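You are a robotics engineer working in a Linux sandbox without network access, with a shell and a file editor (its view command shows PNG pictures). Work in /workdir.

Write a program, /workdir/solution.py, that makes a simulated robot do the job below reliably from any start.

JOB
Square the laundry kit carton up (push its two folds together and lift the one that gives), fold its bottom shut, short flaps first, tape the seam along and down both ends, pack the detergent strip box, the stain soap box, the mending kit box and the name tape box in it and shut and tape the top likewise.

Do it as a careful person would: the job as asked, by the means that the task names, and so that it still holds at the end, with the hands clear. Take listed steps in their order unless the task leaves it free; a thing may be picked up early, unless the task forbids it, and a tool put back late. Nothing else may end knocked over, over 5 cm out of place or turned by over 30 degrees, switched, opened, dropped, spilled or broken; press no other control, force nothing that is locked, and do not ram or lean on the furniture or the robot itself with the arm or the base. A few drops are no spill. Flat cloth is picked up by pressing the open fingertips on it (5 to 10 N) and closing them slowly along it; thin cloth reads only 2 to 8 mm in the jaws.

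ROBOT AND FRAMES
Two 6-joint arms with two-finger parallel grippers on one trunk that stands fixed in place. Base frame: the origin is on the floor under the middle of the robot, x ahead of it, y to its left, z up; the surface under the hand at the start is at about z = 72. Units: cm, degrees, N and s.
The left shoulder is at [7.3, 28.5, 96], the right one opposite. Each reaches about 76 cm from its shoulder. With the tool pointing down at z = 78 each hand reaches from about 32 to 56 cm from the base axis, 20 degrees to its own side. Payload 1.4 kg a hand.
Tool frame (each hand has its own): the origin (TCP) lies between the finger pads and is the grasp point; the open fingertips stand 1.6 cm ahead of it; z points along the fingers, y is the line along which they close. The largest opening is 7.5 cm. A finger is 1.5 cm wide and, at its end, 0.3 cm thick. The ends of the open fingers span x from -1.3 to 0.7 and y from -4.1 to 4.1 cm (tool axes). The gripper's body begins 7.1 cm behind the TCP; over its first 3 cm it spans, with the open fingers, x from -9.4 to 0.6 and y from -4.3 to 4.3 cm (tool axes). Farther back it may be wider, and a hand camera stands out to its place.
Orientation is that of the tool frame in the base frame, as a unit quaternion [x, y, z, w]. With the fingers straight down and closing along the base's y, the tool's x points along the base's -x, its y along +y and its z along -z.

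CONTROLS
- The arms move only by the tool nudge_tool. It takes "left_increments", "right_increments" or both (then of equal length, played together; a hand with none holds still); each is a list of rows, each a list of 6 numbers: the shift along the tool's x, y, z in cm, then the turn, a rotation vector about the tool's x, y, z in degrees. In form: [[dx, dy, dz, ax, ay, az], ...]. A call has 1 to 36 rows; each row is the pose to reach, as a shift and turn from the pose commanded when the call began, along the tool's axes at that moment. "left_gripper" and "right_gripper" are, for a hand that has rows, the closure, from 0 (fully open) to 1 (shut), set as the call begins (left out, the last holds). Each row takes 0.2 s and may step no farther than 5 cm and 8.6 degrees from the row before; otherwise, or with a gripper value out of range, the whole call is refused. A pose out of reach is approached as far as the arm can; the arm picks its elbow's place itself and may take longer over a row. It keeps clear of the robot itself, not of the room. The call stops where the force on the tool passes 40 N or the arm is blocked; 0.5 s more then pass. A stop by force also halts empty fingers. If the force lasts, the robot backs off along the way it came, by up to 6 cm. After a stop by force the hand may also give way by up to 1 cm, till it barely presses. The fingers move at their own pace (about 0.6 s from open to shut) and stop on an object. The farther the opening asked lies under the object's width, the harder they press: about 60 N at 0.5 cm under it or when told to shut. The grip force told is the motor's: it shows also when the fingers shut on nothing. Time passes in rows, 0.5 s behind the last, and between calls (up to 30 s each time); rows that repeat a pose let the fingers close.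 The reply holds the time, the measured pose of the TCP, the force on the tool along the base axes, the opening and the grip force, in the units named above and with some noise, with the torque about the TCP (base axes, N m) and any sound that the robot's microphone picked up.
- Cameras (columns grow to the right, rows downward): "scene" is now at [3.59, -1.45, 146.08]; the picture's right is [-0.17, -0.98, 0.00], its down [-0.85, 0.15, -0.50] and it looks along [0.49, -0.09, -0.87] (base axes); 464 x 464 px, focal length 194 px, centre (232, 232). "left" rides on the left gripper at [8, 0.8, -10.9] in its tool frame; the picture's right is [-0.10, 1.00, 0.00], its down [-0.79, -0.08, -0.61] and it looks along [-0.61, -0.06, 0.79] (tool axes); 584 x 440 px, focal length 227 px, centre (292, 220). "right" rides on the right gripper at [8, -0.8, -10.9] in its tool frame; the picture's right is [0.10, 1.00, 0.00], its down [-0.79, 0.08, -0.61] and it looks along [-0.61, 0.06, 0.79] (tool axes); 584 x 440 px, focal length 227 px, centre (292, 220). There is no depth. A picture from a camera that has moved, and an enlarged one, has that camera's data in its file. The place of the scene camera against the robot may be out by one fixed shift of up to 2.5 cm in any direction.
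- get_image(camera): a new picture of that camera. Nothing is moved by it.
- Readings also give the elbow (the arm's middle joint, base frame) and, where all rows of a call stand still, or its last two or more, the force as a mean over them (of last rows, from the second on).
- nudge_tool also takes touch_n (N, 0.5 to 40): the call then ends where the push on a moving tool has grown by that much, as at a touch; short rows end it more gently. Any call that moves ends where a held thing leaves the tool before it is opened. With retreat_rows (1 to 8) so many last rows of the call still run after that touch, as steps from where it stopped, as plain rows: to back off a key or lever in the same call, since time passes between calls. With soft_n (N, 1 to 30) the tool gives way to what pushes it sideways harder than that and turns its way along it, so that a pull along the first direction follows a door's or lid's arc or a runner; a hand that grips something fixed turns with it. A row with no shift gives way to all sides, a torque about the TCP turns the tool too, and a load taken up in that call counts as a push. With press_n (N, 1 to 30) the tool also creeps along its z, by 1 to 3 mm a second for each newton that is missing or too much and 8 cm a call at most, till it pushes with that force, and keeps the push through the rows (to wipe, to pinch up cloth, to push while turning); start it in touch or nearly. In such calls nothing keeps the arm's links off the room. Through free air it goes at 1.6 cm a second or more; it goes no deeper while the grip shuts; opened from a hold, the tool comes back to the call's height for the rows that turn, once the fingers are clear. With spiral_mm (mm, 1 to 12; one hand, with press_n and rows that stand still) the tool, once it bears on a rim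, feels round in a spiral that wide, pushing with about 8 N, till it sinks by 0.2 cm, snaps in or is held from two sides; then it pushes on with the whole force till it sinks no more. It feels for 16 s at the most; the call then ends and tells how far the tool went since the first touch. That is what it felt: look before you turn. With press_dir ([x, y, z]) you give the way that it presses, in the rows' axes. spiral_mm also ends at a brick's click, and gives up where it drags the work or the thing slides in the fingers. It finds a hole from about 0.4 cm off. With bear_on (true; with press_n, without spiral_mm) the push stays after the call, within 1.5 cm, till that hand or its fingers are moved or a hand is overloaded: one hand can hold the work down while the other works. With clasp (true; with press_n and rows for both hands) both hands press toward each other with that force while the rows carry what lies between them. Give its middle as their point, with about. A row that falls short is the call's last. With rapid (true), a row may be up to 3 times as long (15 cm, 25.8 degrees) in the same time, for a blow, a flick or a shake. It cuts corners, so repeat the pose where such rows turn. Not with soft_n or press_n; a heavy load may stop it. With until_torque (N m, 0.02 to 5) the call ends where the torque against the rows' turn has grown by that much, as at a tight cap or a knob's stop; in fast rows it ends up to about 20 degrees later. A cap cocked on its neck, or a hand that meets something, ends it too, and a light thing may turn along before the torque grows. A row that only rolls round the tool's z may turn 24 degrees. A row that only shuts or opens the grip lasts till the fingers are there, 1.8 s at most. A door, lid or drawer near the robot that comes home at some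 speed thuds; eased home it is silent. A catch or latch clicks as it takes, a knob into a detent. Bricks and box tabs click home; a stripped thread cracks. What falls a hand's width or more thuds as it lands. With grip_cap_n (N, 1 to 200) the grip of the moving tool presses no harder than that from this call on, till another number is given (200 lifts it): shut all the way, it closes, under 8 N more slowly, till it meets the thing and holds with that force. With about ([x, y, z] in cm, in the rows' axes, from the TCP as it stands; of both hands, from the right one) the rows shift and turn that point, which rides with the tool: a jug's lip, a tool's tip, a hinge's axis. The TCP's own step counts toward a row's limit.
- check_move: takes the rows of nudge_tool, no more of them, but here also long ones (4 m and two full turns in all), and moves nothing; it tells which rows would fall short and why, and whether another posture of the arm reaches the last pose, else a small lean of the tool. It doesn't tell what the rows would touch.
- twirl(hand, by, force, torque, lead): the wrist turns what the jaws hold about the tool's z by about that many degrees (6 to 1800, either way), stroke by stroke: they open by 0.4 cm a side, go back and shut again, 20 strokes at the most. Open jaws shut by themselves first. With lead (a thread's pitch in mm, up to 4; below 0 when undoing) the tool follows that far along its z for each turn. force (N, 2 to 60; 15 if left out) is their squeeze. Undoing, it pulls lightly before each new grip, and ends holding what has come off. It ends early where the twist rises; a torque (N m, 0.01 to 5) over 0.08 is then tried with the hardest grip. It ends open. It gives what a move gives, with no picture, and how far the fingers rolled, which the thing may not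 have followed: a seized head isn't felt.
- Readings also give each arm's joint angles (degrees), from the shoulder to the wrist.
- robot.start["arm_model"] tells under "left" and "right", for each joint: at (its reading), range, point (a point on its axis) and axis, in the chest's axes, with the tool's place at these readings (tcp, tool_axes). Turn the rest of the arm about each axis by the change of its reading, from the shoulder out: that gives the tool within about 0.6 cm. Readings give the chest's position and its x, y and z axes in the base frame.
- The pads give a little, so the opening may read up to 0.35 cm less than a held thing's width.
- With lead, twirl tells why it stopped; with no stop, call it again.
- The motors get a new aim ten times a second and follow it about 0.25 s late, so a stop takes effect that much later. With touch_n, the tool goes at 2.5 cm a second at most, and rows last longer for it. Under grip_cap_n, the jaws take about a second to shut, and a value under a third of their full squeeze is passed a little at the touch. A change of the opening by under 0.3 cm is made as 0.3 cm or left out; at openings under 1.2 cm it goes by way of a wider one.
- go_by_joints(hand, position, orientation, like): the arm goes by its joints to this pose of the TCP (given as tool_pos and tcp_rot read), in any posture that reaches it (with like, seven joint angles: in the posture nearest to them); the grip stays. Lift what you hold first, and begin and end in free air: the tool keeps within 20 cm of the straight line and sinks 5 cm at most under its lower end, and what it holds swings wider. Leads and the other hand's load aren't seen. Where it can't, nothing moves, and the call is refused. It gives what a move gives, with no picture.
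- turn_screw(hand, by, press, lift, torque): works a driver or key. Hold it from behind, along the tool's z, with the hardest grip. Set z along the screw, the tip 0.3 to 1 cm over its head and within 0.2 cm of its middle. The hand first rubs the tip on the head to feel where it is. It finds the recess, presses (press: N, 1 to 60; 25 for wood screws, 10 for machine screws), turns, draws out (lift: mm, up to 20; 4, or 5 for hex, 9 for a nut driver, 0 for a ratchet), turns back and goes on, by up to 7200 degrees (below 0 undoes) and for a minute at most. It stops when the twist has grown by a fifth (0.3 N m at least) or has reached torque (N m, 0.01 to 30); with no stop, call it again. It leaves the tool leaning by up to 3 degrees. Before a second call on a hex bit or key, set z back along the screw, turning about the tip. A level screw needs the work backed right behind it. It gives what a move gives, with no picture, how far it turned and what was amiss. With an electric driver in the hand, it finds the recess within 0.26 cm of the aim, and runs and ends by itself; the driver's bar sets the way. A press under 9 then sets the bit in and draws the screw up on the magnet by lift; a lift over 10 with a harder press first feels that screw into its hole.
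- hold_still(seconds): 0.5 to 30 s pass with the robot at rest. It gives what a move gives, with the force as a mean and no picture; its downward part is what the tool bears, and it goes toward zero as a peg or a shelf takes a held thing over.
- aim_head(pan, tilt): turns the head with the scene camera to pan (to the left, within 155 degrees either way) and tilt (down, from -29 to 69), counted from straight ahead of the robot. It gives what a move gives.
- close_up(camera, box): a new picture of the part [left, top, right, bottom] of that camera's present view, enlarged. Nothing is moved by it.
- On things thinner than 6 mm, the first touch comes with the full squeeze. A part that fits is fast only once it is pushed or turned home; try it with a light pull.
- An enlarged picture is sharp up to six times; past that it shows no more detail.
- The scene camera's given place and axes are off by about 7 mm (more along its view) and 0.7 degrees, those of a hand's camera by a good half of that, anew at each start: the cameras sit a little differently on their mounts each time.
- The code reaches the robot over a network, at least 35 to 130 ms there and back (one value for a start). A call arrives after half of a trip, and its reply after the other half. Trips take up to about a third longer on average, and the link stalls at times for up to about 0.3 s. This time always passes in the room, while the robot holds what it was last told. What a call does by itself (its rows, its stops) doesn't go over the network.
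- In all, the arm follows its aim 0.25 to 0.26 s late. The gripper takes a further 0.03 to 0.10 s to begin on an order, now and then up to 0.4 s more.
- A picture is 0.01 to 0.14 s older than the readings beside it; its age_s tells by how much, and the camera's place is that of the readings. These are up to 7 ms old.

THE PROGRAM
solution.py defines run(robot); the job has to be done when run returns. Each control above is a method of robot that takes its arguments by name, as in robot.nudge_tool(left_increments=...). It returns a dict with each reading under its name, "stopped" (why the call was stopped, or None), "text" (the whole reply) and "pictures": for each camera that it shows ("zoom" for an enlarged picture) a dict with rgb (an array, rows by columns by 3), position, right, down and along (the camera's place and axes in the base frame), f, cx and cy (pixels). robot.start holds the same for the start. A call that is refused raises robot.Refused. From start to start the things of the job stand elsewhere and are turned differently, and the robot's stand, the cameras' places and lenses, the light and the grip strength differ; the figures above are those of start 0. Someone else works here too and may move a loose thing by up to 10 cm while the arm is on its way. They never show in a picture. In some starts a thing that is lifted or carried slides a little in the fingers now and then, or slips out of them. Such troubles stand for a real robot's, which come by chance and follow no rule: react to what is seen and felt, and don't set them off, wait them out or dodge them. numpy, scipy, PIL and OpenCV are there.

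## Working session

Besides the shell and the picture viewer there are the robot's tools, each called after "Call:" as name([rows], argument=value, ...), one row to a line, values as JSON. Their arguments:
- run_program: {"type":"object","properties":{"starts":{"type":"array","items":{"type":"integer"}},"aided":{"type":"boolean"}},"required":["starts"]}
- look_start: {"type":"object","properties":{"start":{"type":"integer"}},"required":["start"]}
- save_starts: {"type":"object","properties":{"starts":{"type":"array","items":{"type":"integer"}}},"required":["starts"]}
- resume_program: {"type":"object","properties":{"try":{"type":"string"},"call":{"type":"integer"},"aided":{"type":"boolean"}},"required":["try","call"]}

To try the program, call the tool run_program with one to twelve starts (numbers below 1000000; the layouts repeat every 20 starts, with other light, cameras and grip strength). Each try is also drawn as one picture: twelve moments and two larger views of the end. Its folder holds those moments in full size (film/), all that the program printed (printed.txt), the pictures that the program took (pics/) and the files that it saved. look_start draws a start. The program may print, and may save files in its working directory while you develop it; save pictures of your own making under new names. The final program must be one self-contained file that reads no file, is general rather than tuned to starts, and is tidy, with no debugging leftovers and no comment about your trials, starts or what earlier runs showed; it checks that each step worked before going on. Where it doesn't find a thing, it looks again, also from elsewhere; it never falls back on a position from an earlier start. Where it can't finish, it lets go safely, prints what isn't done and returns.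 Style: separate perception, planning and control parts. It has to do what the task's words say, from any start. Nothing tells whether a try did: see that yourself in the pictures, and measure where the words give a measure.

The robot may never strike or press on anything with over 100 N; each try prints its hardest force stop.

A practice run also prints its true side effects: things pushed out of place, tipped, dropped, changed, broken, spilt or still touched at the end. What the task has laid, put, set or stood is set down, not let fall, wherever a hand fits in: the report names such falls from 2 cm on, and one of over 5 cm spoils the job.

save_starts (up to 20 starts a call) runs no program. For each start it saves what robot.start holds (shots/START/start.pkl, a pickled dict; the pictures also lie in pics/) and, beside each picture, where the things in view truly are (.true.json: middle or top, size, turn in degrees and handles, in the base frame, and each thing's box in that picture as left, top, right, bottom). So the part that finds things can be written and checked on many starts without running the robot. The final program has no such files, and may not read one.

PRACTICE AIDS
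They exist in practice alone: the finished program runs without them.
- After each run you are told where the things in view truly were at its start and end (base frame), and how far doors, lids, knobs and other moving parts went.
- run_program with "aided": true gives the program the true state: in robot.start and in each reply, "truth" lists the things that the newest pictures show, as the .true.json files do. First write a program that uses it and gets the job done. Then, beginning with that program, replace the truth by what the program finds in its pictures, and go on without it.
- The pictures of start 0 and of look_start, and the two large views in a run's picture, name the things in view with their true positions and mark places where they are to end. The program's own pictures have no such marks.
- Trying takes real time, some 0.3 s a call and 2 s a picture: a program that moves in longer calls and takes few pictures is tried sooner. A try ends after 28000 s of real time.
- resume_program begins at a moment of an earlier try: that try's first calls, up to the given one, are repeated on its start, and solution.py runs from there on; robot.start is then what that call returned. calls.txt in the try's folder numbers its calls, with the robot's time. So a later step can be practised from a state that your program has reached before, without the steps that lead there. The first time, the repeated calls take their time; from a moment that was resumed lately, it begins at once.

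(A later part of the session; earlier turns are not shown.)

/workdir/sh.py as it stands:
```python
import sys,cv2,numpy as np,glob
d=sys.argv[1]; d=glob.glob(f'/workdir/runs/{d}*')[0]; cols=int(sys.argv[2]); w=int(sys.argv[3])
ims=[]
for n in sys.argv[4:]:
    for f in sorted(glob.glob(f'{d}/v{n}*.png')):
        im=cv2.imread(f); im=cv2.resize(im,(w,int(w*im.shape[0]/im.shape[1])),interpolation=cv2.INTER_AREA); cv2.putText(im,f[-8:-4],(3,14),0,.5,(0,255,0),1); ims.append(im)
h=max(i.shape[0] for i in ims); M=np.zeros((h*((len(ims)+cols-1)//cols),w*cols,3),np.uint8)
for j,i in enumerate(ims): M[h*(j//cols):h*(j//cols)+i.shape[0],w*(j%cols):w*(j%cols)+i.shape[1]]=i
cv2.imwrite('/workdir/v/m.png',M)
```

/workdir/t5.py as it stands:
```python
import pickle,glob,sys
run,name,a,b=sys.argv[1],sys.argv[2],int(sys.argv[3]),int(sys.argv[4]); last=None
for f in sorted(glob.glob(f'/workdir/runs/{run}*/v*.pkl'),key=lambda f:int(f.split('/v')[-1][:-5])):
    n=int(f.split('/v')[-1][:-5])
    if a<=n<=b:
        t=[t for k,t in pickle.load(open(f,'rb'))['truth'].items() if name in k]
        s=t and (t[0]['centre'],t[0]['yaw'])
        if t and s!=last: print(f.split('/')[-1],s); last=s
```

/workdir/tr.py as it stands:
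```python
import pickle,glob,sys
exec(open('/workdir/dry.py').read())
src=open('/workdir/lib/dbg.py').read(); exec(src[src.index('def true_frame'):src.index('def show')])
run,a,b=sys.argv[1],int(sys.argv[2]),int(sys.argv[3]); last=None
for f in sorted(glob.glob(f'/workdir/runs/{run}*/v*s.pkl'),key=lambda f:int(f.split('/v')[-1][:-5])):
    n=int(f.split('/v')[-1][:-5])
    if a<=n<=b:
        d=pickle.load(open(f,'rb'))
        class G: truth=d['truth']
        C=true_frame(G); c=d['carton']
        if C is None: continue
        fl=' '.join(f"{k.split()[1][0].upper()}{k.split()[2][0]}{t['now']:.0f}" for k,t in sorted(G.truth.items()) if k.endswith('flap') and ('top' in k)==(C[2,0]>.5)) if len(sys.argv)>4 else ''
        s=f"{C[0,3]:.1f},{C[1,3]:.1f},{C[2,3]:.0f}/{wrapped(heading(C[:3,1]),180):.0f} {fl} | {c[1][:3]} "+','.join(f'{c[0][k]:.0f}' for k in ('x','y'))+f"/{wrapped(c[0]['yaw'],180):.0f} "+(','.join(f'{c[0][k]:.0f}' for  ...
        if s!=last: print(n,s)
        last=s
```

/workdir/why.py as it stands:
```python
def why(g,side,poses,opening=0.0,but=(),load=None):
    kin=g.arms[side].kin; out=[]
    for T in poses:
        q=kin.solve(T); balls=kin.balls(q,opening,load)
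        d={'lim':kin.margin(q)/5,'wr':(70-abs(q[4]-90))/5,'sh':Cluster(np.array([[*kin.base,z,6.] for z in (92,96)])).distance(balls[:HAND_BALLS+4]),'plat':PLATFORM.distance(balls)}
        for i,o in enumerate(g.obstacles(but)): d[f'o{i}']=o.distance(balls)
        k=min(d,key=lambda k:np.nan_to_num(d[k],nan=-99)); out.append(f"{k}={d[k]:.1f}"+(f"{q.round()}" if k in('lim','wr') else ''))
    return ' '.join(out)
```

```bash
cd /workdir; cat lib/f_cell.py
```

```text
# ======================================================================================
# The work cell: where things are, looking at them and moving among them
# ======================================================================================

class Cell(Rig):
    """The robot together with what it knows of its surroundings."""

    def __init__(self, robot):
        super().__init__(robot)
        self.board, self.carton, self.gun, self.packets = None, None, None, {}
        self.margin, self.upsets = 4.0, 0
        self.scene_error = np.zeros(6)
        self.casts = {camera: colour_cast(picture) for camera, picture in robot.start['pictures'].items()}
        self.lenses = {'scene': View(robot.start['pictures']['scene'])}
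        for side, arm in self.arms.items():
            far_off = shifted(arm.pose, 200 * Z)
            own = limbs(arm.balls() + [0, 0, 200, 0])[:3]
            self.lenses[side] = View(robot.start['pictures'][side], own, far_off @ arm.mount)

    # ---- planning

    def loose(self, but=()):
        return [thing for thing in (self.carton, self.gun, *self.packets.values())
                if thing is not None and not any(thing is skipped for skipped in but)]

    def bodies(self, but=()):
        return [Cluster(thing.balls()) if isinstance(thing, Gun) else Block(*thing.bounds()) for thing in self.loose(but)]

    def obstacles(self, but=()):
        return fences(self.board.foot, self.margin) + self.bodies(but)

    def ranked(self, side, options, way, opening=0.0, but=(), touch=(), avoid=(), load=None):
        arm, chance = self.arms[side], np.random.default_rng(self.upsets)
        options = [(cost + 0.5 * self.upsets * chance.uniform(), choice) for cost, choice in options]
        return choose(arm.kin, options, way, opening, self.obstacles(but) + list(avoid), touch, arm.load if load is None else load)

    def plan(self, side, options, way, least=-0.5, **limits):
        """The option for which the poses `way(*option)` leave one arm the most room."""
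        _, left, choice, _ = self.ranked(side, options, way, **limits)[0]
        if left < least:
            raise Failed(f'the {side} arm has no room for its next move')
        return choice

    def rank_both(self, left, right, opening=0.0, **limits):
        """The room left and the best options for two arms at once; each is given as (options, way)."""
        ranked = [self.ranked(side, *task, opening=opening, **limits) for side, task in (('left', left), ('right', right))]
        return choose_pair([self.left.kin, self.right.kin], ranked, opening)

    def plan_both(self, left, right, least=-0.5, **limits):
        left, *choices = self.rank_both(left, right, **limits)
        if left < least:
            raise Failed('the arms have no room for their next move')
        return choices

    # ---- moving

    def go(self, side, goal, opening=None, but=(), **options):
        """Take one hand to a pose through free air."""
        arm = self.arms[side]
        opening = opening if arm.load is None else None
        width = arm.width if opening is None else max(opening, arm.width)
        for _ in range(4):
            self.settle(side)
            start, end = arm.kin.solve(arm.aim), arm.kin.solve(goal)
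            if arm.kin.margin(end) < -3:
                raise Failed(f'the {side} hand cannot reach where it is needed')
            avoid = self.obstacles(but) + [Block(self.board.foot, [60, 60, 0.01]), Cluster(self.other(side).balls())]
            over = apply(self.board.foot, [0, -25, 0]) if arm.load is not None and isinstance(arm.held, Gun) else None
            postures, left = route(arm.kin, arm.q if np.isnan(start).any() else start, end, width, avoid, arm.load, over)
            needed = arm.kin.balls(np.linspace(arm.q, end, 5), width, arm.load)
            if (left < 0.5 or avoid[-1].distance(needed[-1]) < 1) and self.make_way(self.other(side).side, needed):
                continue
            why = self.follow(side, postures, goal, grip=None if opening is None else {side: opening}, **options)
            if not why:
                return
            if 'other' not in why or not self.make_way(self.other(side).side, needed, 10):
                if self.move(**{side: shifted(arm.pose, 3 * Z)}, speed=8):
                    self.get_free(side)
        raise Upset(f'the {side} arm is blocked')

    def get_free(self, side):
        """Take an arm that cannot go on to a near posture with more room."""
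        arm = self.arms[side]
        q = arm.q + np.random.default_rng(self.upsets).normal(size=(600, 6)) * [8, 8, 10, 12, 14, 10]
        free = room(arm.kin, q, arm.width, self.obstacles() + [Cluster(self.other(side).balls())], load=arm.load)
        sinking = np.maximum(arm.pose[2, 3] - arm.kin.forward(q)[:, 2, 3], 0)
        for i in np.argsort(0.03 * np.abs(q - arm.q).sum(1) + sinking - np.minimum(free, 4))[:6]:
            if self.jump(side, arm.kin.forward(q[i])):
                return

    def go_both(self, left, right, opening=None, **options):
        """Take both hands to their poses, together if the straight ways are free."""
        goals = {'left': left, 'right': right}
        for side in goals:
            self.settle(side)
        ways = {side: np.linspace(arm.kin.solve(arm.aim), arm.kin.solve(goals[side]), 24) for side, arm in self.arms.items()}
        balls = {side: arm.kin.balls(ways[side], OPEN, arm.load) for side, arm in self.arms.items()}
        rooms = [room(arm.kin, ways[side], OPEN, self.obstacles(), load=arm.load) for side, arm in self.arms.items()]
        if all(r.min() > min(2.5, r[0] - 0.3, r[-1] - 0.3) for r in rooms + [apart(balls['left'], balls['right']) - 1]):
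            n = max(2, int(max(np.abs(way[-1] - way[0]).max() for way in ways.values()) / 5.5) + 2)
            rows = {side: list(arm.kin.forward(np.linspace(ways[side][0], ways[side][-1], n)[1:-1])) + [goals[side]]
                    for side, arm in self.arms.items()}
            grip = {side: opening for side, arm in self.arms.items() if opening is not None and arm.load is None}
            if not self.move(**rows, **{'speed': 22, 'spin': 42, 'grip': grip, **options}):
                return
        first = max(self.arms, key=lambda side: apart(balls[side][-1], self.other(side).balls()))
        for side in (first, self.other(first).side):
            self.go(side, goals[side], opening, **options)

    def make_way(self, side, balls, wanted=5.0):
        """Move an idle arm off the space that the other one needs; True if it moved."""
        arm, needed = self.arms[side], Cluster(np.reshape(balls, (-1, 4)))
        if arm.busy or needed.distance(arm.balls()) > wanted - 1:
            return False
        self.settle(side)
        chance = np.random.default_rng(2)
        q = chance.uniform([-60, -45, 50, 10, 55, -60], [60, 30, 135, 78, 125, 60], (1500, 6))
        q[:, 0] += arm.kin.STRAIGHT[0] + 20 * arm.way * -arm.kin.signs[0]
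        avoid = self.obstacles() + [Cluster(self.other(side).balls())]
        free = room(arm.kin, q, arm.width, avoid, load=arm.load)
        able = (free > 2) & (np.abs(arm.kin.solve(arm.kin.forward(q)) - q).max(1) < 1) & (arm.kin.forward(q)[:, 2, 3] < 125)
        q, free = q[able], free[able]
        if not len(q):
            return False
        merit = np.minimum(needed.distance(arm.kin.balls(q, arm.width, arm.load)), wanted + 2) + np.minimum(free, 4)
        best = q[np.argmax(merit - 0.02 * np.abs(q - arm.q).sum(1))]
        return not self.follow(side, route(arm.kin, arm.q, best, arm.width, avoid, arm.load)[0], arm.kin.forward(best))

    # ---- looking

    def view_of(self, camera, picture):
        robot = []
        for side, arm in self.arms.items():
            balls = arm.balls()
            robot += limbs(balls)[:3 if side == camera else None] + ([] if arm.load is None else [balls[-len(arm.load):]])
        if camera == 'scene':
            view = View(picture, robot, corrected(camera_pose(picture), self.scene_error))
        else:
            view = View(picture, robot, self.arms[camera].pose @ self.arms[camera].mount)
            view.posture = self.arms[camera].q
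        view.camera, view.cast = camera, self.casts[camera]
        return view

    def view(self, camera):
        return self.view_of(camera, self.call('get_image', camera=camera)['pictures'][camera])

    def overview(self, points, spare=6.0):
        """The part of the scene camera's picture round some points, enlarged; None if they lie outside it."""
        lens = self.lenses['scene']
        pixels = lens.project(points, corrected(lens.T, self.scene_error))
        low, high = pixels.min(0), pixels.max(0)
        half = min(max((high - low).max() / 2 + spare * lens.scale(points.mean(0)), 45), lens.size.min() / 2)
        middle = np.clip((low + high) / 2, half, lens.size - half)
        if np.abs(middle - (low + high) / 2).max() > half:
            return None
        box = [int(n) for n in (*(middle - half), *(middle + half))]
        return self.view_of('scene', self.call('close_up', camera='scene', box=box)['pictures']['zoom'])

    def glance(self, shape, spare=6.0):
        """Views of a shape from where the cameras are now."""
        views, (T, half) = [self.overview(shape.corners(), spare)], shape.bounds()
        points = apply(T, np.vstack([CORNERS, 0.5 * CORNERS]) * half)
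        for side, arm in self.arms.items():
            lens = self.lenses[side]
            if lens.look_up(lens.clear, lens.project(points, arm.pose @ arm.mount)).mean() > 0.25:
                views.append(self.view(side))
        return [view for view in views if view is not None]

    def vantage(self, side, points, unlike=(), avoid=(), **where):
        """A pose from which a hand sees the points, near its present one and unlike the given postures."""
        arm = self.arms[side]
        q, merit = vantages(arm.kin, arm.mount, self.lenses[side], points, self.obstacles() + list(avoid), **where)
        if not len(q):
            return None
        merit -= 0.004 * np.abs(q - arm.q).sum(1)
        for taken in unlike:
            merit -= 4 * np.exp(-np.sum(((q - taken) / [22, 30, 30, 30, 22, 45]) ** 2, 1))
        return arm.kin.forward(q[np.argmax(merit)])

    def look_from(self, side, points, **where):
        other = self.other(side)
        T = self.vantage(side, points, avoid=[Cluster(other.balls() + [0, 0, 0, 1])], **where)
        if T is None:
            self.make_way(other.side, np.column_stack([points + 15 * Z, np.full(len(points), 10)]))
            T = self.vantage(side, points, avoid=[Cluster(other.balls())], **where)
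        if T is not None:
            self.go(side, T, OPEN, hold=2)
        return self.view(side)

    def back_off(self, shape, elsewhere=False):
        """Take both hands to where they see a shape and do not hide it from the scene camera."""
        T, half = shape.bounds()
        points, eye = apply(T, CORNERS * (half + [2, 2, 0])), self.lenses['scene'].T[:3, 3]
        sight = Cluster(np.array([[*(T[:3, 3] * (1 - s) + eye * s), 9 * (1 - s)] for s in np.linspace(0.15, 0.8, 8)]))
        goals, avoid = {}, [sight]
        for side in ('right', 'left'):
            arm = self.arms[side]
            goal = self.vantage(side, points, [arm.q] * elsewhere, avoid, near=30, far=52, steep=45)
            goals[side] = arm.aim if goal is None else goal
            avoid.append(Cluster(arm.kin.balls(arm.kin.solve(goals[side]), OPEN) + [0, 0, 0, 1]))
        self.go_both(**goals, hold=2)
        if min(self.left.width, self.right.width) < OPEN - 0.5:
            self.move(self.left.aim, self.right.aim, grip={side: OPEN for side, arm in self.arms.items() if arm.load is None}, hold=2)

    def watch(self, shape, elsewhere=False):
        self.back_off(shape, elsewhere)
        return self.glance(shape, 10)

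    def confirm(self, thing):
        """Look once more just before touching a thing, in case someone has moved it."""
        views, others = self.glance(thing, 12), self.loose([thing])
        here = quality(thing, views, 0.7, others)
        if here < 0.75:
            found = search(search(thing, views, 11, 25, thing.SPACING * 1.3, others=others)[0], views, 1.5, 6, 0.5, others=others)[0]
            there = quality(found, views, 0.7, others)
            print('  confirm', thing.name, round(here, 2), round(there, 2), np.round(gap(found.foot, thing.foot), 1), len(views))
            if gap(found.foot, thing.foot)[0] > 2 and there > max(here + 0.12, 0.5):
                thing.values.update(found.values)
                raise Upset(f'the {thing.name} has been moved')

    def patch(self, x, y, half_x, half_y, height=0.0):
        """Points over a part of the board."""
        return apply(self.board.foot, [[x + i * half_x, y + j * half_y, height] for i in (-1, 0, 1) for j in (-1, 0, 1)])

    def find_carton(self, expected, span=5.0, turn=12.0, instead=(), **doubts):
        """Look at the carton, from more places if need be, and fit it as expected or in another stance; returns the views."""
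        self.carton, views, guesses = expected, [], [expected, *instead]
        if expected.limp:
            guesses[1:1], doubts = [expected.changed(spread=spread) for spread in (100, 112)], {**doubts, 'spread': 6}
        for attempt in range(3):
            views += self.watch(expected, elsewhere=attempt > 0)
            fits = []
            for guess in guesses:
                fits.append(fitted(guess, views, span + 5 * attempt, turn + 15 * attempt, self.loose([expected]), **doubts))
                if fits[-1][1] > 0.72:
                    break
            found, rating = max(fits, key=lambda fit: fit[1])
            if rating > 0.5:
                self.carton = found
                return views
        raise Failed('the carton is not seen as it should be')

    # ---- the first survey

    def survey(self):
        """Find the board and the things on it, and calibrate the arms and cameras on them."""
        views = [self.view_of(camera, picture) for camera, picture in self.robot.start['pictures'].items()]
        carton = search(Carton(36, -12, 70, 'lying', spread=2), views, (22, 16), 50, 3, 2.5)[0]
        carton = search(carton, views, 4, 8, 1.5, 2)[0]
        board = search(Board(carton['x'], carton['y'], carton['yaw'] - 90), views, (8, 0), 24, 2, 2, [carton])[0]
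        self.board, self.carton = board, Carton(carton['x'], carton['y'], carton['yaw'], 'stilts')
        self.gun = Gun(*apply(board.foot, [3, -33, 0])[:2], board['yaw'])
        views = []
        for side, places in (('right', ((0, 0, 14, 20), (0, 0, 12, 18), (0, 6, 14, 18), (0, -8, 14, 16), (0, -26, 15, 18))),
                             ('left', ((0, 0, 14, 20), (0, 0, 12, 18), (0, -3, 14, 18), (0, 12, 14, 16), (2, 30, 16, 16)))):
            for place in places:
                if side == 'right' and not views:
                    self.make_way('left', np.column_stack([self.patch(-6, -6, 8, 10, 25), np.full(9, 8)]))
                taken = [view.posture for view in views if view.camera == side]
                views.append(self.look_from(side, self.patch(*place), unlike=taken, near=28, far=48))
        self.board, self.carton = self.calibrate(board, carton, views)
        self.margin = 0.0
        self.back_off(self.carton)
        self.calibrate_scene()
        self.gun = None
        views.append(self.view('scene'))
        self.gun = self.find(Gun(*apply(self.board.foot, [3, -30, 0])[:2], self.board['yaw']), 'right', (12, 14), 45, views)
        for name in Packet.KINDS:
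            guess = Packet(*apply(self.board.foot, [3, 30, 0])[:2], self.board['yaw'], name)
            self.packets[name] = self.find(guess, 'left', (22, 18), 90, views[-3:])

    def find(self, guess, side, span, turn, views):
        """Find a thing in some views or, failing that, in fresh ones of one hand."""
        others = [thing for thing in self.loose() if thing.COLOURS != guess.COLOURS]
        found, best = guess, 0.0
        for attempt in range(4):
            fit, rating = fitted(guess, views, span, turn, others)
            if rating > best:
                found, best = fit, rating
            if best > 0.5 or (attempt and best > 0.35):
                return found
            wide = guess.foot @ pose(p=[0, 0, 1]), np.append(np.broadcast_to(span, 2) * 0.7, 1)
            points = apply(wide[0], CORNERS * wide[1]) if attempt % 2 or best < 0.2 else found.corners()
            taken = [view.posture for view in views if view.camera == side]
            views = views[-2:] + [self.look_from(side, points, unlike=taken, near=24, far=44)]
        raise Failed(f'the {guess.name} is not found')

    def calibrate(self, board, carton, views):
        """Fit the joints' offsets, the cameras' mounts, the board and the carton to many views at once."""
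        place = dict(x=5, y=5, yaw=8)
        spreads = np.tile([1.2, 1.5, 1.5, 3, 2, 2, 0.25, 0.25, 0.25, 0.3, 0.3, 0.3], 2)
        for _ in range(2):
            carton = search(carton, views, 12, 20, 2, 2)[0]
        board = search(board, views, (6, 8), 10, 1.5, 2, [carton])[0]
        for slack, reaches in ((4, (24, 20, 16, 12, 9, 6, 4)), (1, (12, 8, 6, 4, 3)), (1, (5, 3, 2, 2))):
            if slack == 1:
                aside = apply(inv(board.foot), carton.foot[:3, 3])[1]
                centred = dict(zip('xy', apply(board.foot, [0, aside, 0])))
                board = search(board.changed(**centred), views, (0, 5), 0, 0.5, 0.5, [carton])[0]
            for view in views:
                points, axes, _ = self.arms[view.camera].kin.chain(view.posture)
                view.coupling = np.zeros((6, 24))
                own = view.coupling[:, :12] if view.camera == 'left' else view.coupling[:, 12:]
                own[:3, :6], own[3:, :6] = np.radians(np.cross(axes, view.T[:3, 3] - points)).T, axes.T
                own[:3, 6:9] = own[3:, 9:] = view.T[:3, :3]
                view.doubt = np.array([0.1, 0.1, 0.1, 0.25, 0.25, 0.25]) * slack
            (board, carton), common, _ = refine([board, carton], [place, place], views, reaches, common=spreads)
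            for arm, own in zip((self.left, self.right), common.reshape(2, 12)):
                arm.calibrate(own[:6], pose(spun(own[9:]), own[6:9]))
                for view in views:
                    if view.camera == arm.side:
                        view.posture = view.posture + own[:6]
                        view.T = arm.kin.forward(view.posture) @ arm.mount
            spreads = spreads * 0.4
        for view in views:
            view.doubt = View.DOUBT
        return board, carton

    def calibrate_scene(self):
        """Find how far the scene camera is off, from where it sees the board and the flat carton."""
        view = self.overview(self.carton.corners(), 25)
        seen = search(search(self.carton, [view], 6, 4, 1.2, 1.5)[0], [view], 1.2, 2, 0.4, 0.8)[0]
        guess = np.append(self.carton.foot[:3, 3] - seen.foot[:3, 3], [0, 0, 0])
        view.doubt = np.array([1.5, 1.5, 1.5, 0.7, 0.7, 0.7])
        self.scene_error = refine([self.board, self.carton], [{}, {}], [view], (10, 8, 6, 4, 3, 2), errors=guess)[2][0]
```

```bash
cd /workdir; ls runs | tail -8; cut -c1-170 runs/144_start42/log.txt | tail -60
```

```text
140_start21
143_start30
144_start20
144_start40
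144_start41
144_start42
144_start50
144_start52
#419 883s open_w 35,-3,78/-27 Bt=-20 Ft=-17 Lt=-31 Rt=-35 | 36,-2/-27 90,-34,-14,-30,-25 
  pack deter 0.6 (0, -2.6, 18, 0)
  stow [-2.6 12.  13.   3.8] depth -0.1
  inside 7.2 0.1 0.0 0.0
#441 925s pack 35,-2,78/-27 Rb=91 | 36,-2/-27 90,-34,-14,-30,-25 
  fit stain  0.5 2 2
  fit stain  0.34 2 1
  fit stain  0.26 2 0
  fit stain  0.39 4 1
  fit stain  0.24 4 0
  pack stain 1.4 (0, -2.6, 6, 0)
  confirm stain soap box 0.62 0.62 [0.3 0. ] 3
  stow [-2.6  6.  18.   3. ] depth 0.4
  inside 7.1 2.5 0.0 0.0
#466 969s pack 35,-2,78/-27 | 36,-2/-27 90,-34,-14,-30,-25 
  pack mendi 2.9 (0, 0, 24, -7)
  stow [ 0.  18.  18.   3.8] depth 8.9
something in the carton is in the way of the mending kit box; trying again
  pack mendi 2.5 (0, 0, 24, -7)
  confirm mending kit box 0.72 0.77 [0.9 6. ] 3
  stow [ 0.  18.  18.   3.8] depth 1.8
  inside 1.1 2.5 6.6 0.0
#521 1053s pack 35,-2,78/-27 | 36,-2/-27 90,-34,-14,-30,-25 
  pack name  3.9 (180, -1.3, 12, 0)
  confirm name tape box 0.68 0.77 [0.7 0. ] 3
  stow [-1.3 12.  13.   3.8] depth 0.3
  inside 0.9 0.5 7.0 1.8
#543 1089s pack 35,-2,78/-27 | 36,-2/-27 90,-34,-14,-30,-25 
  confirm carton 0.69 0.77 [0.7 0. ] 3
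  shorts [ 6. -2.  6.] [-1.  1.  2.] -1.6 None
  holder -1.4 [-3. -4. 25.]
  pinch 9.0 11.5 15.6
  pinch 9.0 11.3 15.4
  pair -0.1 ((80,), (95,))
  pair -0.1 ((80,), (95,))
  pair -0.1 ((80,), (95,))
  confirm carton 0.68 0.8 [1. 3.] 3
  shorts [ 3. -5.  6.] [-1.  0.  1.] 0.9 None
  holder -1.1 [-2. -2. 16.]
#746 L p=36.5,-5.5,83.6 c=36.5,-5.5,83.6 F=-0,1,1 R p=38.4,-9.2,86.2 c=38.4,-9.2,86.2 F=-2,-3,6 Bb=90 Bt=53 Fb=90 Ft=84 Lb=95 Lt=98 Rt=90  STOP in row 3 (right hand): the
#747 L p=36.8,-5.3,83.8 c=36.8,-5.3,83.8 F=-0,1,1 R p=38.6,-9.1,86.1 c=38.6,-9.1,86.1 F=-7,-7,16  STOP in row 15 (right hand): the force on the tool passed its limit
  pinch 9.0 9.1 15.5
  pair -0.1 ((80,), (95,))
  pair -0.1 ((80,), (95,))
  pair -0.1 ((80,), (95,))
  shorts [ 3. -3.  7.] [-2.  0.  2.] -0.3 None
  pair -0.1 ((80,), (95,))
  confirm carton 0.72 0.78 [0.7 0. ] 3
  pair -0.1 ((80,), (95,))
  confirm carton 0.74 0.8 [0.5 0. ] 3
  pair -0.1 ((80,), (95,))
  confirm carton 0.74 0.8 [0.5 0. ] 3
  shorts [ 3. -6. 10.] [-2.  0.  2.] -1.5 None
  pinch 9.0 12.0 15.1
  pair -0.1 ((80,), (95,))
  pair -0.1 ((80,), (95,))
  pair -0.1 ((80,), (95,))
  shorts [ 3. -7.  9.] [-2.  1.  1.] -1.6 None
#1023 2043s <lambd 36,-7,78/-34 Bt=-4 Ft=54 Lt=98 Rt=88 | 38,-6/-34 90,90,51,16,-6 
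Stopped: the flaps do not fold shut. Not done: fold the top shut; tape the top; put the tape gun back.
```

```bash
cd /workdir; cut -c1-170 runs/144_start40/log.txt | tail -70; cat t3.py | head -70
```

```text
  fit tape g 0.33 2 (-0.76, -0.65, 0)
  gun (0, 0, 1) [  6. -53. -47.   0.   0.] -0.1 0 [  3. -54. -25.   0.   0.] [0 0 1]
  confirm tape gun 0.51 0.52 [ 1.7 14. ] 3
  width 5.64 [-0. -0. 32.]
the tape gun was not gripped; trying again
  gun (0, 0, 1) [  6. -53. -47.   0.   0.] -0.9 0 [  7. -59. 191.   0.   0.] [0 0 1]
  shove tape  right 1.1 [0.  5.4 0. ] 3 [-78.  22. 180.] 10.8 8.7
  stroke [0.  0.1 0.6] [ 1. -0.  2.]
0.6 [0.1 0.6 0.6] [10.  5. 14.]
  gun (0, 0, 1) [  4. -55. -50.   0.   0.] 1.4 0 [  3. -54. -25.   0.   0.] [0 0 1]
  confirm tape gun 0.51 0.45 [ 1.5 12. ] 3
  width 5.78 [-1.  0. 32.]
the tape gun was not gripped; trying again
  gun (0, 0, 1) [  5. -55. -51.   0.   0.] 1.3 0 [  3. -54. -25.   0.   0.] [0 0 1]
  confirm tape gun 0.48 0.5 [0.6 1. ] 3
  width 3.14 [ 1. -2. 32.]
  gun (0, 0, 1) [  4. -56. -37.   0.   0.] 2.7 0 [  3. -54. -25.   0.   0.] [0 0 1]
  confirm tape gun 0.55 0.53 [0.5 1. ] 3
  width 3.14 [-2.  4. 30.]
  pinch 5.0 3.6 16.7
  pinch 7.4 5.3 16.6
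  hold [-0.  1. 10.]
[-1.  0. 17.]
  confirm tape gun 0.58 0.6 [0. 1.] 2
  width 2.18 [1. 1. 2.]
  edge -1.8 [11.83 -1.12] ['rip']
  edge -1.2 [11.81 -0.65] ['rip']
  edge -0.7 [11.69  0.02] ['rip']
  edge -0.1 [11.25  0.53] ['rip']
  edge 0.4 [10.98  0.83] ['rip']
  edge 1.0 [10.02  1.23] ['rip']
  lid [2.71 0.96] ['rip', 'rip, rip, rip']
  taped 9 9
#435 842s tape_e 33,-18,86/-52 Bb=90 Fb=91 | 32,-18/-54 90,90,90,90,90 rip snap
  pair 0.8 ((60, 50, 30, 0.3), (-30, 28, 0, 0.6))
  pinch 5.0 4.0 22.9
  pinch 5.0 4.2 16.3
  pair 1.0 ((-90, 50, 30, 0.3), (-60, 28, 30, 0.6))
  pinch 5.0 4.3 22.4
  hold [-5.  7. 18.]
[-4.  7. 20.]
  confirm tape gun 0.6 0.63 [0. 5.] 3
  width 2.18 [-3.  1.  8.]
  edge -1.8 [12.27 -1.11] ['rip']
  edge -1.2 [12.25 -0.56] ['rip']
  edge -0.7 [12.15 -0.05] ['rip']
  edge -0.1 [11.59  0.53] ['rip']
  edge 0.4 [11.25  0.88] ['rip']
  edge 1.0 [10.09  1.15] ['rip']
  lid [3.   0.92] ['rip', 'rip, rip, rip, rip']
  taped 9 9
#528 1017s tape_e 33,-18,86/-55 | 33,-19/-58 90,90,90,90,90 rip snap
  pinch 5.0 3.8 22.6
  pinch 7.2 4.0 22.5
  pinch 9.3 7.5 22.3
  pair 0.7 ((0, 55, 40, 0.6), (-90, 35, -20, 0.6))
  pair 0.2 ((0, 55, 40, 0.6), (-90, 35, 0, 0.6))
  tip {-557: np.float64(0.7), -377: np.float64(0.2)}
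  pinch 9.0 8.9 23.1
  fit carton 0.47 3 
  fit carton 0.41 3 
  fit carton 0.45 3 
  fit carton 0.47 6 
  fit carton 0.41 6 
  fit carton 0.42 6 
  fit carton 0.47 9 
  fit carton 0.41 9 
  fit carton 0.43 9 
#569 1092s <lambd 28,-16,87/73 | 33,-18/71 90,90,90,90,90 
Stopped: the carton is not seen as it should be. Not done: turn the carton over; pack the four boxes; fold the top shut; tape the top; put the tape gun back.
exec(open('/workdir/t_flat.py').read().split("if __name__")[0]); exec(open('why.py').read())
def mock(g):
    g.stroke=g.take=lambda *a:None; g.set_down=lambda side,p:g.packets.__setitem__(p.name,p); g.find_packet=lambda n:g.packets[n]
    def ft(e,*a,**k): g.carton=e
    g.find_tube=g.find_carton=ft
    def carry(*a): print('c',end='')
    g.find_gun=lambda:None; g.take_gun=lambda *a:None; g.lay_gun=lambda p:setattr(g,'gun',p)
    g.carry=carry; ps=g.plan_shift
    def plan_shift(a,b):
        r=ps(a,b); print(f"[{b['yaw']-a['yaw']:.0f}:{r[0]:.1f}]",end=''); return r
    g.plan_shift=plan_shift
def dry(s):
    g=rotated(s); mock(g); print('==',s); g.home=g.gun; ims=[]
    g.clear_work_place(); g.bring_out(); ims.append(topview(g,size=400))
    B=g.floor_wall(); B=B@pose(p=[np.clip((LYING_X - B[0, 3]) / B[0, 0], 0, max(0.0, 19.8 - g.farthest(g.carton))),0,0])
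    g.carton=g.tube_on(B[:3,3],g.carton['yaw'],90); g.make_way=stop; p=g.work_place()
    try: g.stand_up(p)
    except Stop: pass
    g.carton=Carton(*p,-19,'stilts',**dict.fromkeys(Carton.UPPER,90)); print('  place',p.round(),apply(inv(g.board.foot),[*p,0])[:2].round(1),round(g.spinning_room(p),1))
    for stance in ('stilts','upright'):
        g.carton=Carton(*p,-19,stance,**dict.fromkeys(Carton.UPPER,90))
        spot=g.taping_spot(); print('  tape',spot.foot[:2,3].round(),spot['yaw'],round(g.taping_room(spot)[0],1),end=' ')
        if stance=='stilts':
            rack=g.gun_place(spot); print('rack',np.round(list(rack.values.values()))[:3]); g.move_gun(rack)
        try:
            for t in (0,-180): g.shift_to(spot['x'],spot['y'],spot['yaw']+t)
        except Failed as e: print(e)
        print()
        if stance=='stilts':
            g.carton=Carton(*p,0,'upright'); side,sp=g.packing_spot(); g.carton=sp; print('  fill',side,sp.foot[:2,3].round(),sp['yaw'],end=' '); ims.append(topview(g,size=400))
            for n in Packet.KINDS:
                for attempt in range(6):
                    left=g.plan_packing(side,g.packets[n])[1]; print(n[:4],round(left,1),end=' ')
                    if left < -0.3 and attempt < 2 or left < -1.5: g.relay(g.packets[n],side)
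                    else: break
                del g.packets[n]
            print()
    r=g.resting_place(g.home); print('  home',np.round(gap(r.foot,g.home.foot),1)); g.move_gun(r)
    return np.vstack(ims)
cv2.imwrite('v/m.png',np.hstack([dry(s) for s in eval(sys.argv[1])]))
```

```bash
cd /workdir; cat lib/b_shapes.py | sed -n 1,176p; ls runs/144_start40/pics | tail -12
```

```text
# ======================================================================================
# The things of the job, as models made of boxes
# ======================================================================================

BOARD_Z = 72.9
HALF = np.array([11.36, 7.86])    # half the carton's outer length and width
PLY, WALL, FLAP = 0.18, 5.05, 7.7  # half the card's thickness, half a wall's height, a flap's length
CORNERS = np.array(list(itertools.product((-1, 1), repeat=3)))


class Shape:
    """A thing with named parameters, the first three of which are its place and turn on the board."""
    COLOURS = ()
    SPACING = 1.2
    SHINY = ()  # parts that have no colour to be known by, and only hide others

    def __init__(self, x, y, yaw, **others):
        self.values = dict(x=x, y=y, yaw=yaw, **others)

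    def __getitem__(self, name):
        return self.values[name]

    def changed(self, **values):
        twin = object.__new__(type(self))
        twin.__dict__.update(self.__dict__, values={**self.values, **values})
        return twin

    @property
    def foot(self):
        return level(self['x'], self['y'], self['yaw'], BOARD_Z)

    def parts(self):
        """The poses and half sizes of its boxes."""
        raise NotImplementedError

    def corners(self):
        T, half = self.parts()
        return ((CORNERS * half[:, None]) @ np.swapaxes(T[:, :3, :3], 1, 2) + T[:, None, :3, 3]).reshape(-1, 3)

    def rings(self):
        """Round outlines: (part, height over the part's middle, radius); the part's box lies within the rims among them."""
        return []

    def bounds(self):
        """The pose and half sizes of an upright box round it."""
        corners = apply(inv(self.foot), self.corners())
        low, high = corners.min(0), corners.max(0)
        return self.foot @ pose(p=(low + high) / 2), (high - low) / 2

    def edges(self):
        """The squared radius at which it rubs on the board, and where it can be pushed along: (point, direction, height there)."""
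        half = self.bounds()[1]
        return half[:2] @ half[:2] / 3.5, [(np.cross(normal, Z) * half * share - normal * half, normal, 2 * half[2])
                                           for normal in (X, -X, Y, -Y) for share in np.linspace(-0.72, 0.72, 11)]


class Board(Shape):
    """The black face of the work board; x points away from the robot."""
    COLOURS = ('dark',)
    SPACING = 2.5

    def parts(self):
        return (self.foot @ pose(p=[0, 0, -0.01]))[None], np.array([[16.5, 43.5, 0.01]])


class Carton(Shape):
    """The carton. Its own x runs along the seams and its z along the tube, from the lower flaps to the upper ones.

    `stance` is 'lying' (on a long wall), 'stilts' (on its open lower flaps) or 'upright' (on the shut ones).
    `spread` is the angle between its walls; a flap's angle is 0 when open and 90 when shut."""
    name, COLOURS = 'carton', ('card',)
    UPPER, LOWER = ('short+', 'long+', 'short-', 'long-'), ('foot short+', 'foot long+', 'foot short-', 'foot long-')

    def __init__(self, x, y, yaw, stance, **angles):
        super().__init__(x, y, yaw, **{'spread': 90.0, **dict.fromkeys(self.UPPER + self.LOWER, 0.0), **angles})
        self.stance = stance

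    @property
    def frame(self):
        if self.stance == 'lying':
            return self.foot @ pose(rot(X, 90), [0, 0, 7.5 * sin(self['spread']) + 2 * PLY])
        return shifted(self.foot, Z * (WALL + (FLAP if self.stance == 'stilts' else PLY)))

    @property
    def limp(self):
        """Whether it stands with no shut flaps to keep it square; it then yields toward a greater spread."""
        return self.stance == 'stilts' and min(self['short+'], self['short-']) < 80

    @property
    def rim(self):
        """The height of the upper long flaps' hinges over the board."""
        return self.frame[2, 3] + WALL - BOARD_Z

    def parts(self):
        c, s = cos(self['spread']), sin(self['spread'])
        middle = np.array([[11, 0, 0], [-7.5 * c, 7.5 * s, 0], [-11, 0, 0], [7.5 * c, -7.5 * s, 0]])
        out = np.array([[s, c, 0], [0, 1, 0], [-s, -c, 0], [0, -1, 0]])
        along, middle, up = np.cross(out, Z), middle + PLY * out, np.tile(Z, (4, 1))
        T = np.tile(np.eye(4), (3, 4, 1, 1))
        T[0, :, :3] = np.stack([along, out, up, middle], -1)
        for i, (names, end) in enumerate(((self.UPPER, 1), (self.LOWER, -1)), 1):
            angle = np.radians([self[name] for name in names])[:, None]
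            way = end * up * np.cos(angle) - out * np.sin(angle)
            hinge = middle + end * up * np.array([[WALL - 0.4], [WALL]] * 2)
            T[i, :, :3] = np.stack([along, np.cross(way, along), way, hinge + way * FLAP / 2], -1)
        half = [[7.6, PLY, WALL], [11.1, PLY, WALL]] * 2 + [[7.2, PLY, FLAP / 2], [10.7, PLY, FLAP / 2]] * 4
        return self.frame @ T.reshape(-1, 4, 4), np.array(half)


class Packet(Shape):
    """One of the small boxes; x runs along it, and `up` tells which of its length, width and height points up."""
    SPACING = 0.6
    KINDS = {'detergent strip box': ((12.0, 5.5, 2.8), 'teal'), 'stain soap box': ((8.5, 5.2, 3.0), 'yellow'),
             'mending kit box': ((8.0, 5.0, 2.2), 'red'), 'name tape box': ((9.0, 3.4, 2.4), 'blue')}

    def __init__(self, x, y, yaw, name, up=2):
        super().__init__(x, y, yaw)
        size, colour = self.KINDS[name]
        self.name, self.up, self.half, self.COLOURS = name, up, np.append(np.delete(size, up), size[up]) / 2, (colour,)

    def parts(self):
        return shifted(self.foot, Z * self.half[2])[None], self.half[None]


class Gun(Shape):
    """The tape gun, placed by its roll. Its own x points from the handle to the roller and its z away from its steel plate.

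    `up` is the direction, along its own axes, that points up; it belongs on its plate, but may come to rest otherwise.
    `pitch` and `rise` tell how it lies where it overhangs the board."""
    name, COLOURS = 'tape gun', ('red', 'amber')
    SPACING, SHINY = 0.8, (3, 4)
    STANCES = FLAT, FLIPPED, ON_BACK, ON_BELLY, ON_NOSE = (0, 0, 1), (0, 0, -1), (0.375, -0.927, 0), (0.115, 0.993, 0), (-0.76, -0.65, 0)
    MIDDLE = 2.9
    ROLLER = np.array([10.7, -6.0, MIDDLE])
    HANDLE = np.array([-12.35, -2.6, MIDDLE])
    HULL = np.vstack([HANDLE + CORNERS * [6.4, 1.15, 1.3]] +
                     [[[x + r * cos(a), y + r * sin(a), z] for a in range(0, 360, 15) for z in (0, 5.5)]
                      for x, y, r in ((0, 0, 5.45), (*ROLLER[:2], 1.2))])
    BALLS = np.array([[-17.5, -2.6, 2.9, 1.7], [-14, -2.6, 2.9, 1.7], [-10.5, -2.6, 2.9, 1.7], [-6, -3.5, 1, 2.2],
                      [10.7, -6, 1.5, 1.6], [10.7, -6, 4.3, 1.6], [5, -4, 1.2, 2.5], [5, -4, 4.3, 2.0], [9.5, -3, 2.9, 2]] +
                     [[3 * cos(a), 3 * sin(a), 2.9, 3.4] for a in range(0, 360, 60)])

    def __init__(self, x, y, yaw, up=FLAT):
        super().__init__(x, y, yaw, pitch=0.0, rise=0.0)
        self.up = up

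    @property
    def on_edge(self):
        return self.up[2] == 0

    @property
    def frame(self):
        up = unit(self.up)
        ahead = unit(X - up * up[0])
        R = np.array([ahead, np.cross(up, ahead), up])
        middle = Z * (self.MIDDLE * up[2] - (self.HULL @ up).min() + self['rise'])
        return self.foot @ tip_at(rot(Y, self['pitch']) @ R, middle, self.MIDDLE * Z)

    def parts(self):
        plate = [level(-2.35, -1.85, 0, 0), level(5.15, -2.65, -41, 0)]
        T = self.frame @ np.array([pose(p=self.HANDLE), pose(p=[0, 0, self.MIDDLE]), pose(p=self.ROLLER), *plate])
        return T, np.array([[6.4, 1.15, 1.3], [3.9, 3.9, 2.4], [0.8, 0.8, 2.4], [5.8, 3.3, 0.1], [4.0, 1.9, 0.1]])

    def rings(self):
        return [(1, 2.45, 5.45), (1, -2.45, 5.45), (1, 2.5, 3.8), (1, -2.5, 3.8)]

    def edges(self):
        roll = [(5.45 * out, -out, 5.5) for out in (rot(Z, angle) @ X for angle in (50, 70, 90, 110, 130, 150, 235, 255))]
        handle = [(np.array([x, -2.6 + 1.15 * side, 0]), -side * Y, 4.2) for x in (-9, -12, -15) for side in (1, -1)]
        mirror = np.array([1, self.up[2], 1])
        return 35.0, [(point * mirror, normal * mirror, top) for point, normal, top in roll + handle]

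    def balls(self):
        return placed(self.frame, self.BALLS)
615_zoom.json
615_zoom.png
616_left.json
616_left.png
617_right.json
617_right.png
619_zoom.json
619_zoom.png
620_left.json
620_left.png
621_right.json
621_right.png
```

```bash
cd /workdir; grep -n "tip\b" runs/144_start40/log.txt; sed -n 555,612p runs/144_start40/calls.txt | cut -c1-150 | tail -50; ls runs/144_start40/film; python3 tr.py 144_start40 555 570 2>&1 | tail -20
```

```text
99:  tip {-557: np.float64(0.7), -377: np.float64(0.2)}
555 1061.3 s nudge_tool
556 1066.0 s nudge_tool
557 1071.3 s nudge_tool
558 1072.8 s nudge_tool
559 1072.9 s close_up
560 1072.9 s get_image
561 1073.0 s get_image
562 1081.0 s nudge_tool
563 1081.0 s close_up
564 1081.1 s get_image
565 1081.2 s get_image
566 1091.6 s nudge_tool
567 1091.6 s close_up
568 1091.7 s get_image
569 1091.7 s get_image
570 1099.9 s nudge_tool
00_0s.png
01_43s.png
02_83s.png
03_117s.png
04_173s.png
05_249s.png
06_315s.png
07_460s.png
08_640s.png
09_840s.png
10_938s.png
11_1100s.png
559 27.9,-16.0,87/73  | lyi 33,-18/71 
563 27.8,-16.0,87/73  | lyi 33,-18/71 
567 27.7,-16.0,87/73  | lyi 33,-18/71 
```

```bash
cd /workdir; python3 sh.py 144_start40 3 1380 615z 616l 617r 619z 620l 621r; echo ok
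```

```text
okTraceback (most recent call last):
  File "/workdir/sh.py", line 7, in <module>
    h=max(i.shape[0] for i in ims); M=np.zeros((h*((len(ims)+cols-1)//cols),w*cols,3),np.uint8)
ValueError: max() iterable argument is empty
```

```bash
cd /workdir; cat sh.py; python3 sh.py 144_start40 3 460 615s 616l 617r 619s 620l 621r; echo ok
```

```text
import sys,cv2,numpy as np,glob
d=sys.argv[1]; d=glob.glob(f'/workdir/runs/{d}*')[0]; cols=int(sys.argv[2]); w=int(sys.argv[3])
ims=[]
for n in sys.argv[4:]:
    for f in sorted(glob.glob(f'{d}/v{n}*.png')):
        im=cv2.imread(f); im=cv2.resize(im,(w,int(w*im.shape[0]/im.shape[1])),interpolation=cv2.INTER_AREA); cv2.putText(im,f[-8:-4],(3,14),0,.5,(0,255,0),1); ims.append(im)
h=max(i.shape[0] for i in ims); M=np.zeros((h*((len(ims)+cols-1)//cols),w*cols,3),np.uint8)
for j,i in enumerate(ims): M[h*(j//cols):h*(j//cols)+i.shape[0],w*(j%cols):w*(j%cols)+i.shape[1]]=i
cv2.imwrite('/workdir/v/m.png',M)
okTraceback (most recent call last):
  File "/workdir/sh.py", line 7, in <module>
    h=max(i.shape[0] for i in ims); M=np.zeros((h*((len(ims)+cols-1)//cols),w*cols,3),np.uint8)
ValueError: max() iterable argument is empty
```

```bash
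cd /workdir; ls runs/144_start40/ | tail -12;  python3 sh.py 144_start40 3 460 559s 560l 561r 567s 568l 569r; echo ok
```

```text
v563s.pkl
v563s.png
v564l.pkl
v564l.png
v565r.pkl
v565r.png
v567s.pkl
v567s.png
v568l.pkl
v568l.png
v569r.pkl
v569r.png
ok
```

View /workdir/v/m.png

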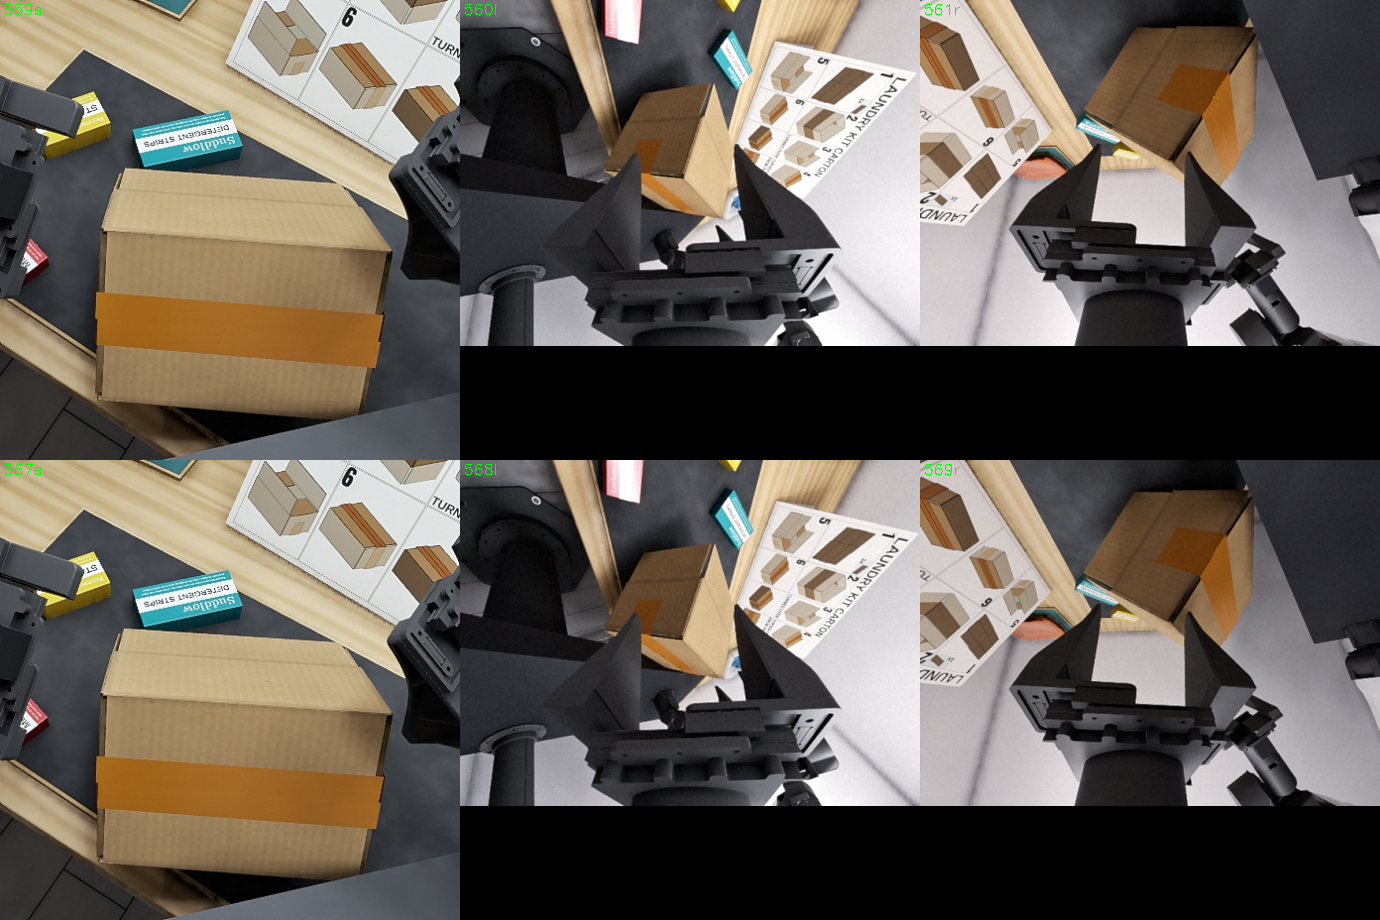

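```bash
cd /workdir; python3 t5.py 144_start40 "detergent strip box" 500 570 | tail -12; python3 tr.py 144_start40 525 560; grep -n "^#5[2-6]" runs/144_start40/log.txt | cut -c1-200; sed -n 545,558p runs/144_start40/calls.txt
```

```text
v526s.pkl ([53.4, -19.3, 74.3], 92.0)
526 33.0,-18.1,86/-55  | sti 32,-18/-58 
530 33.0,-18.1,86/-55  | sti 33,-19/-58 
543 32.9,-17.7,86/76  | sti 33,-18/71 
547 32.9,-17.7,86/76  | sti 32,-18/73 
559 27.9,-16.0,87/73  | lyi 33,-18/71 
93:#528 1017s tape_e 33,-18,86/-55 | 33,-19/-58 90,90,90,90,90 rip snap
110:#569 1092s <lambd 28,-16,87/73 | 33,-18/71 90,90,90,90,90 
545 1040.8 s get_image
546 1047.5 s nudge_tool
547 1047.5 s close_up
548 1047.6 s get_image
549 1047.7 s get_image
550 1049.1 s nudge_tool
551 1050.1 s nudge_tool
552 1052.0 s nudge_tool
553 1058.4 s nudge_tool
554 1059.9 s nudge_tool
555 1061.3 s nudge_tool
556 1066.0 s nudge_tool
557 1071.3 s nudge_tool
558 1072.8 s nudge_tool
```

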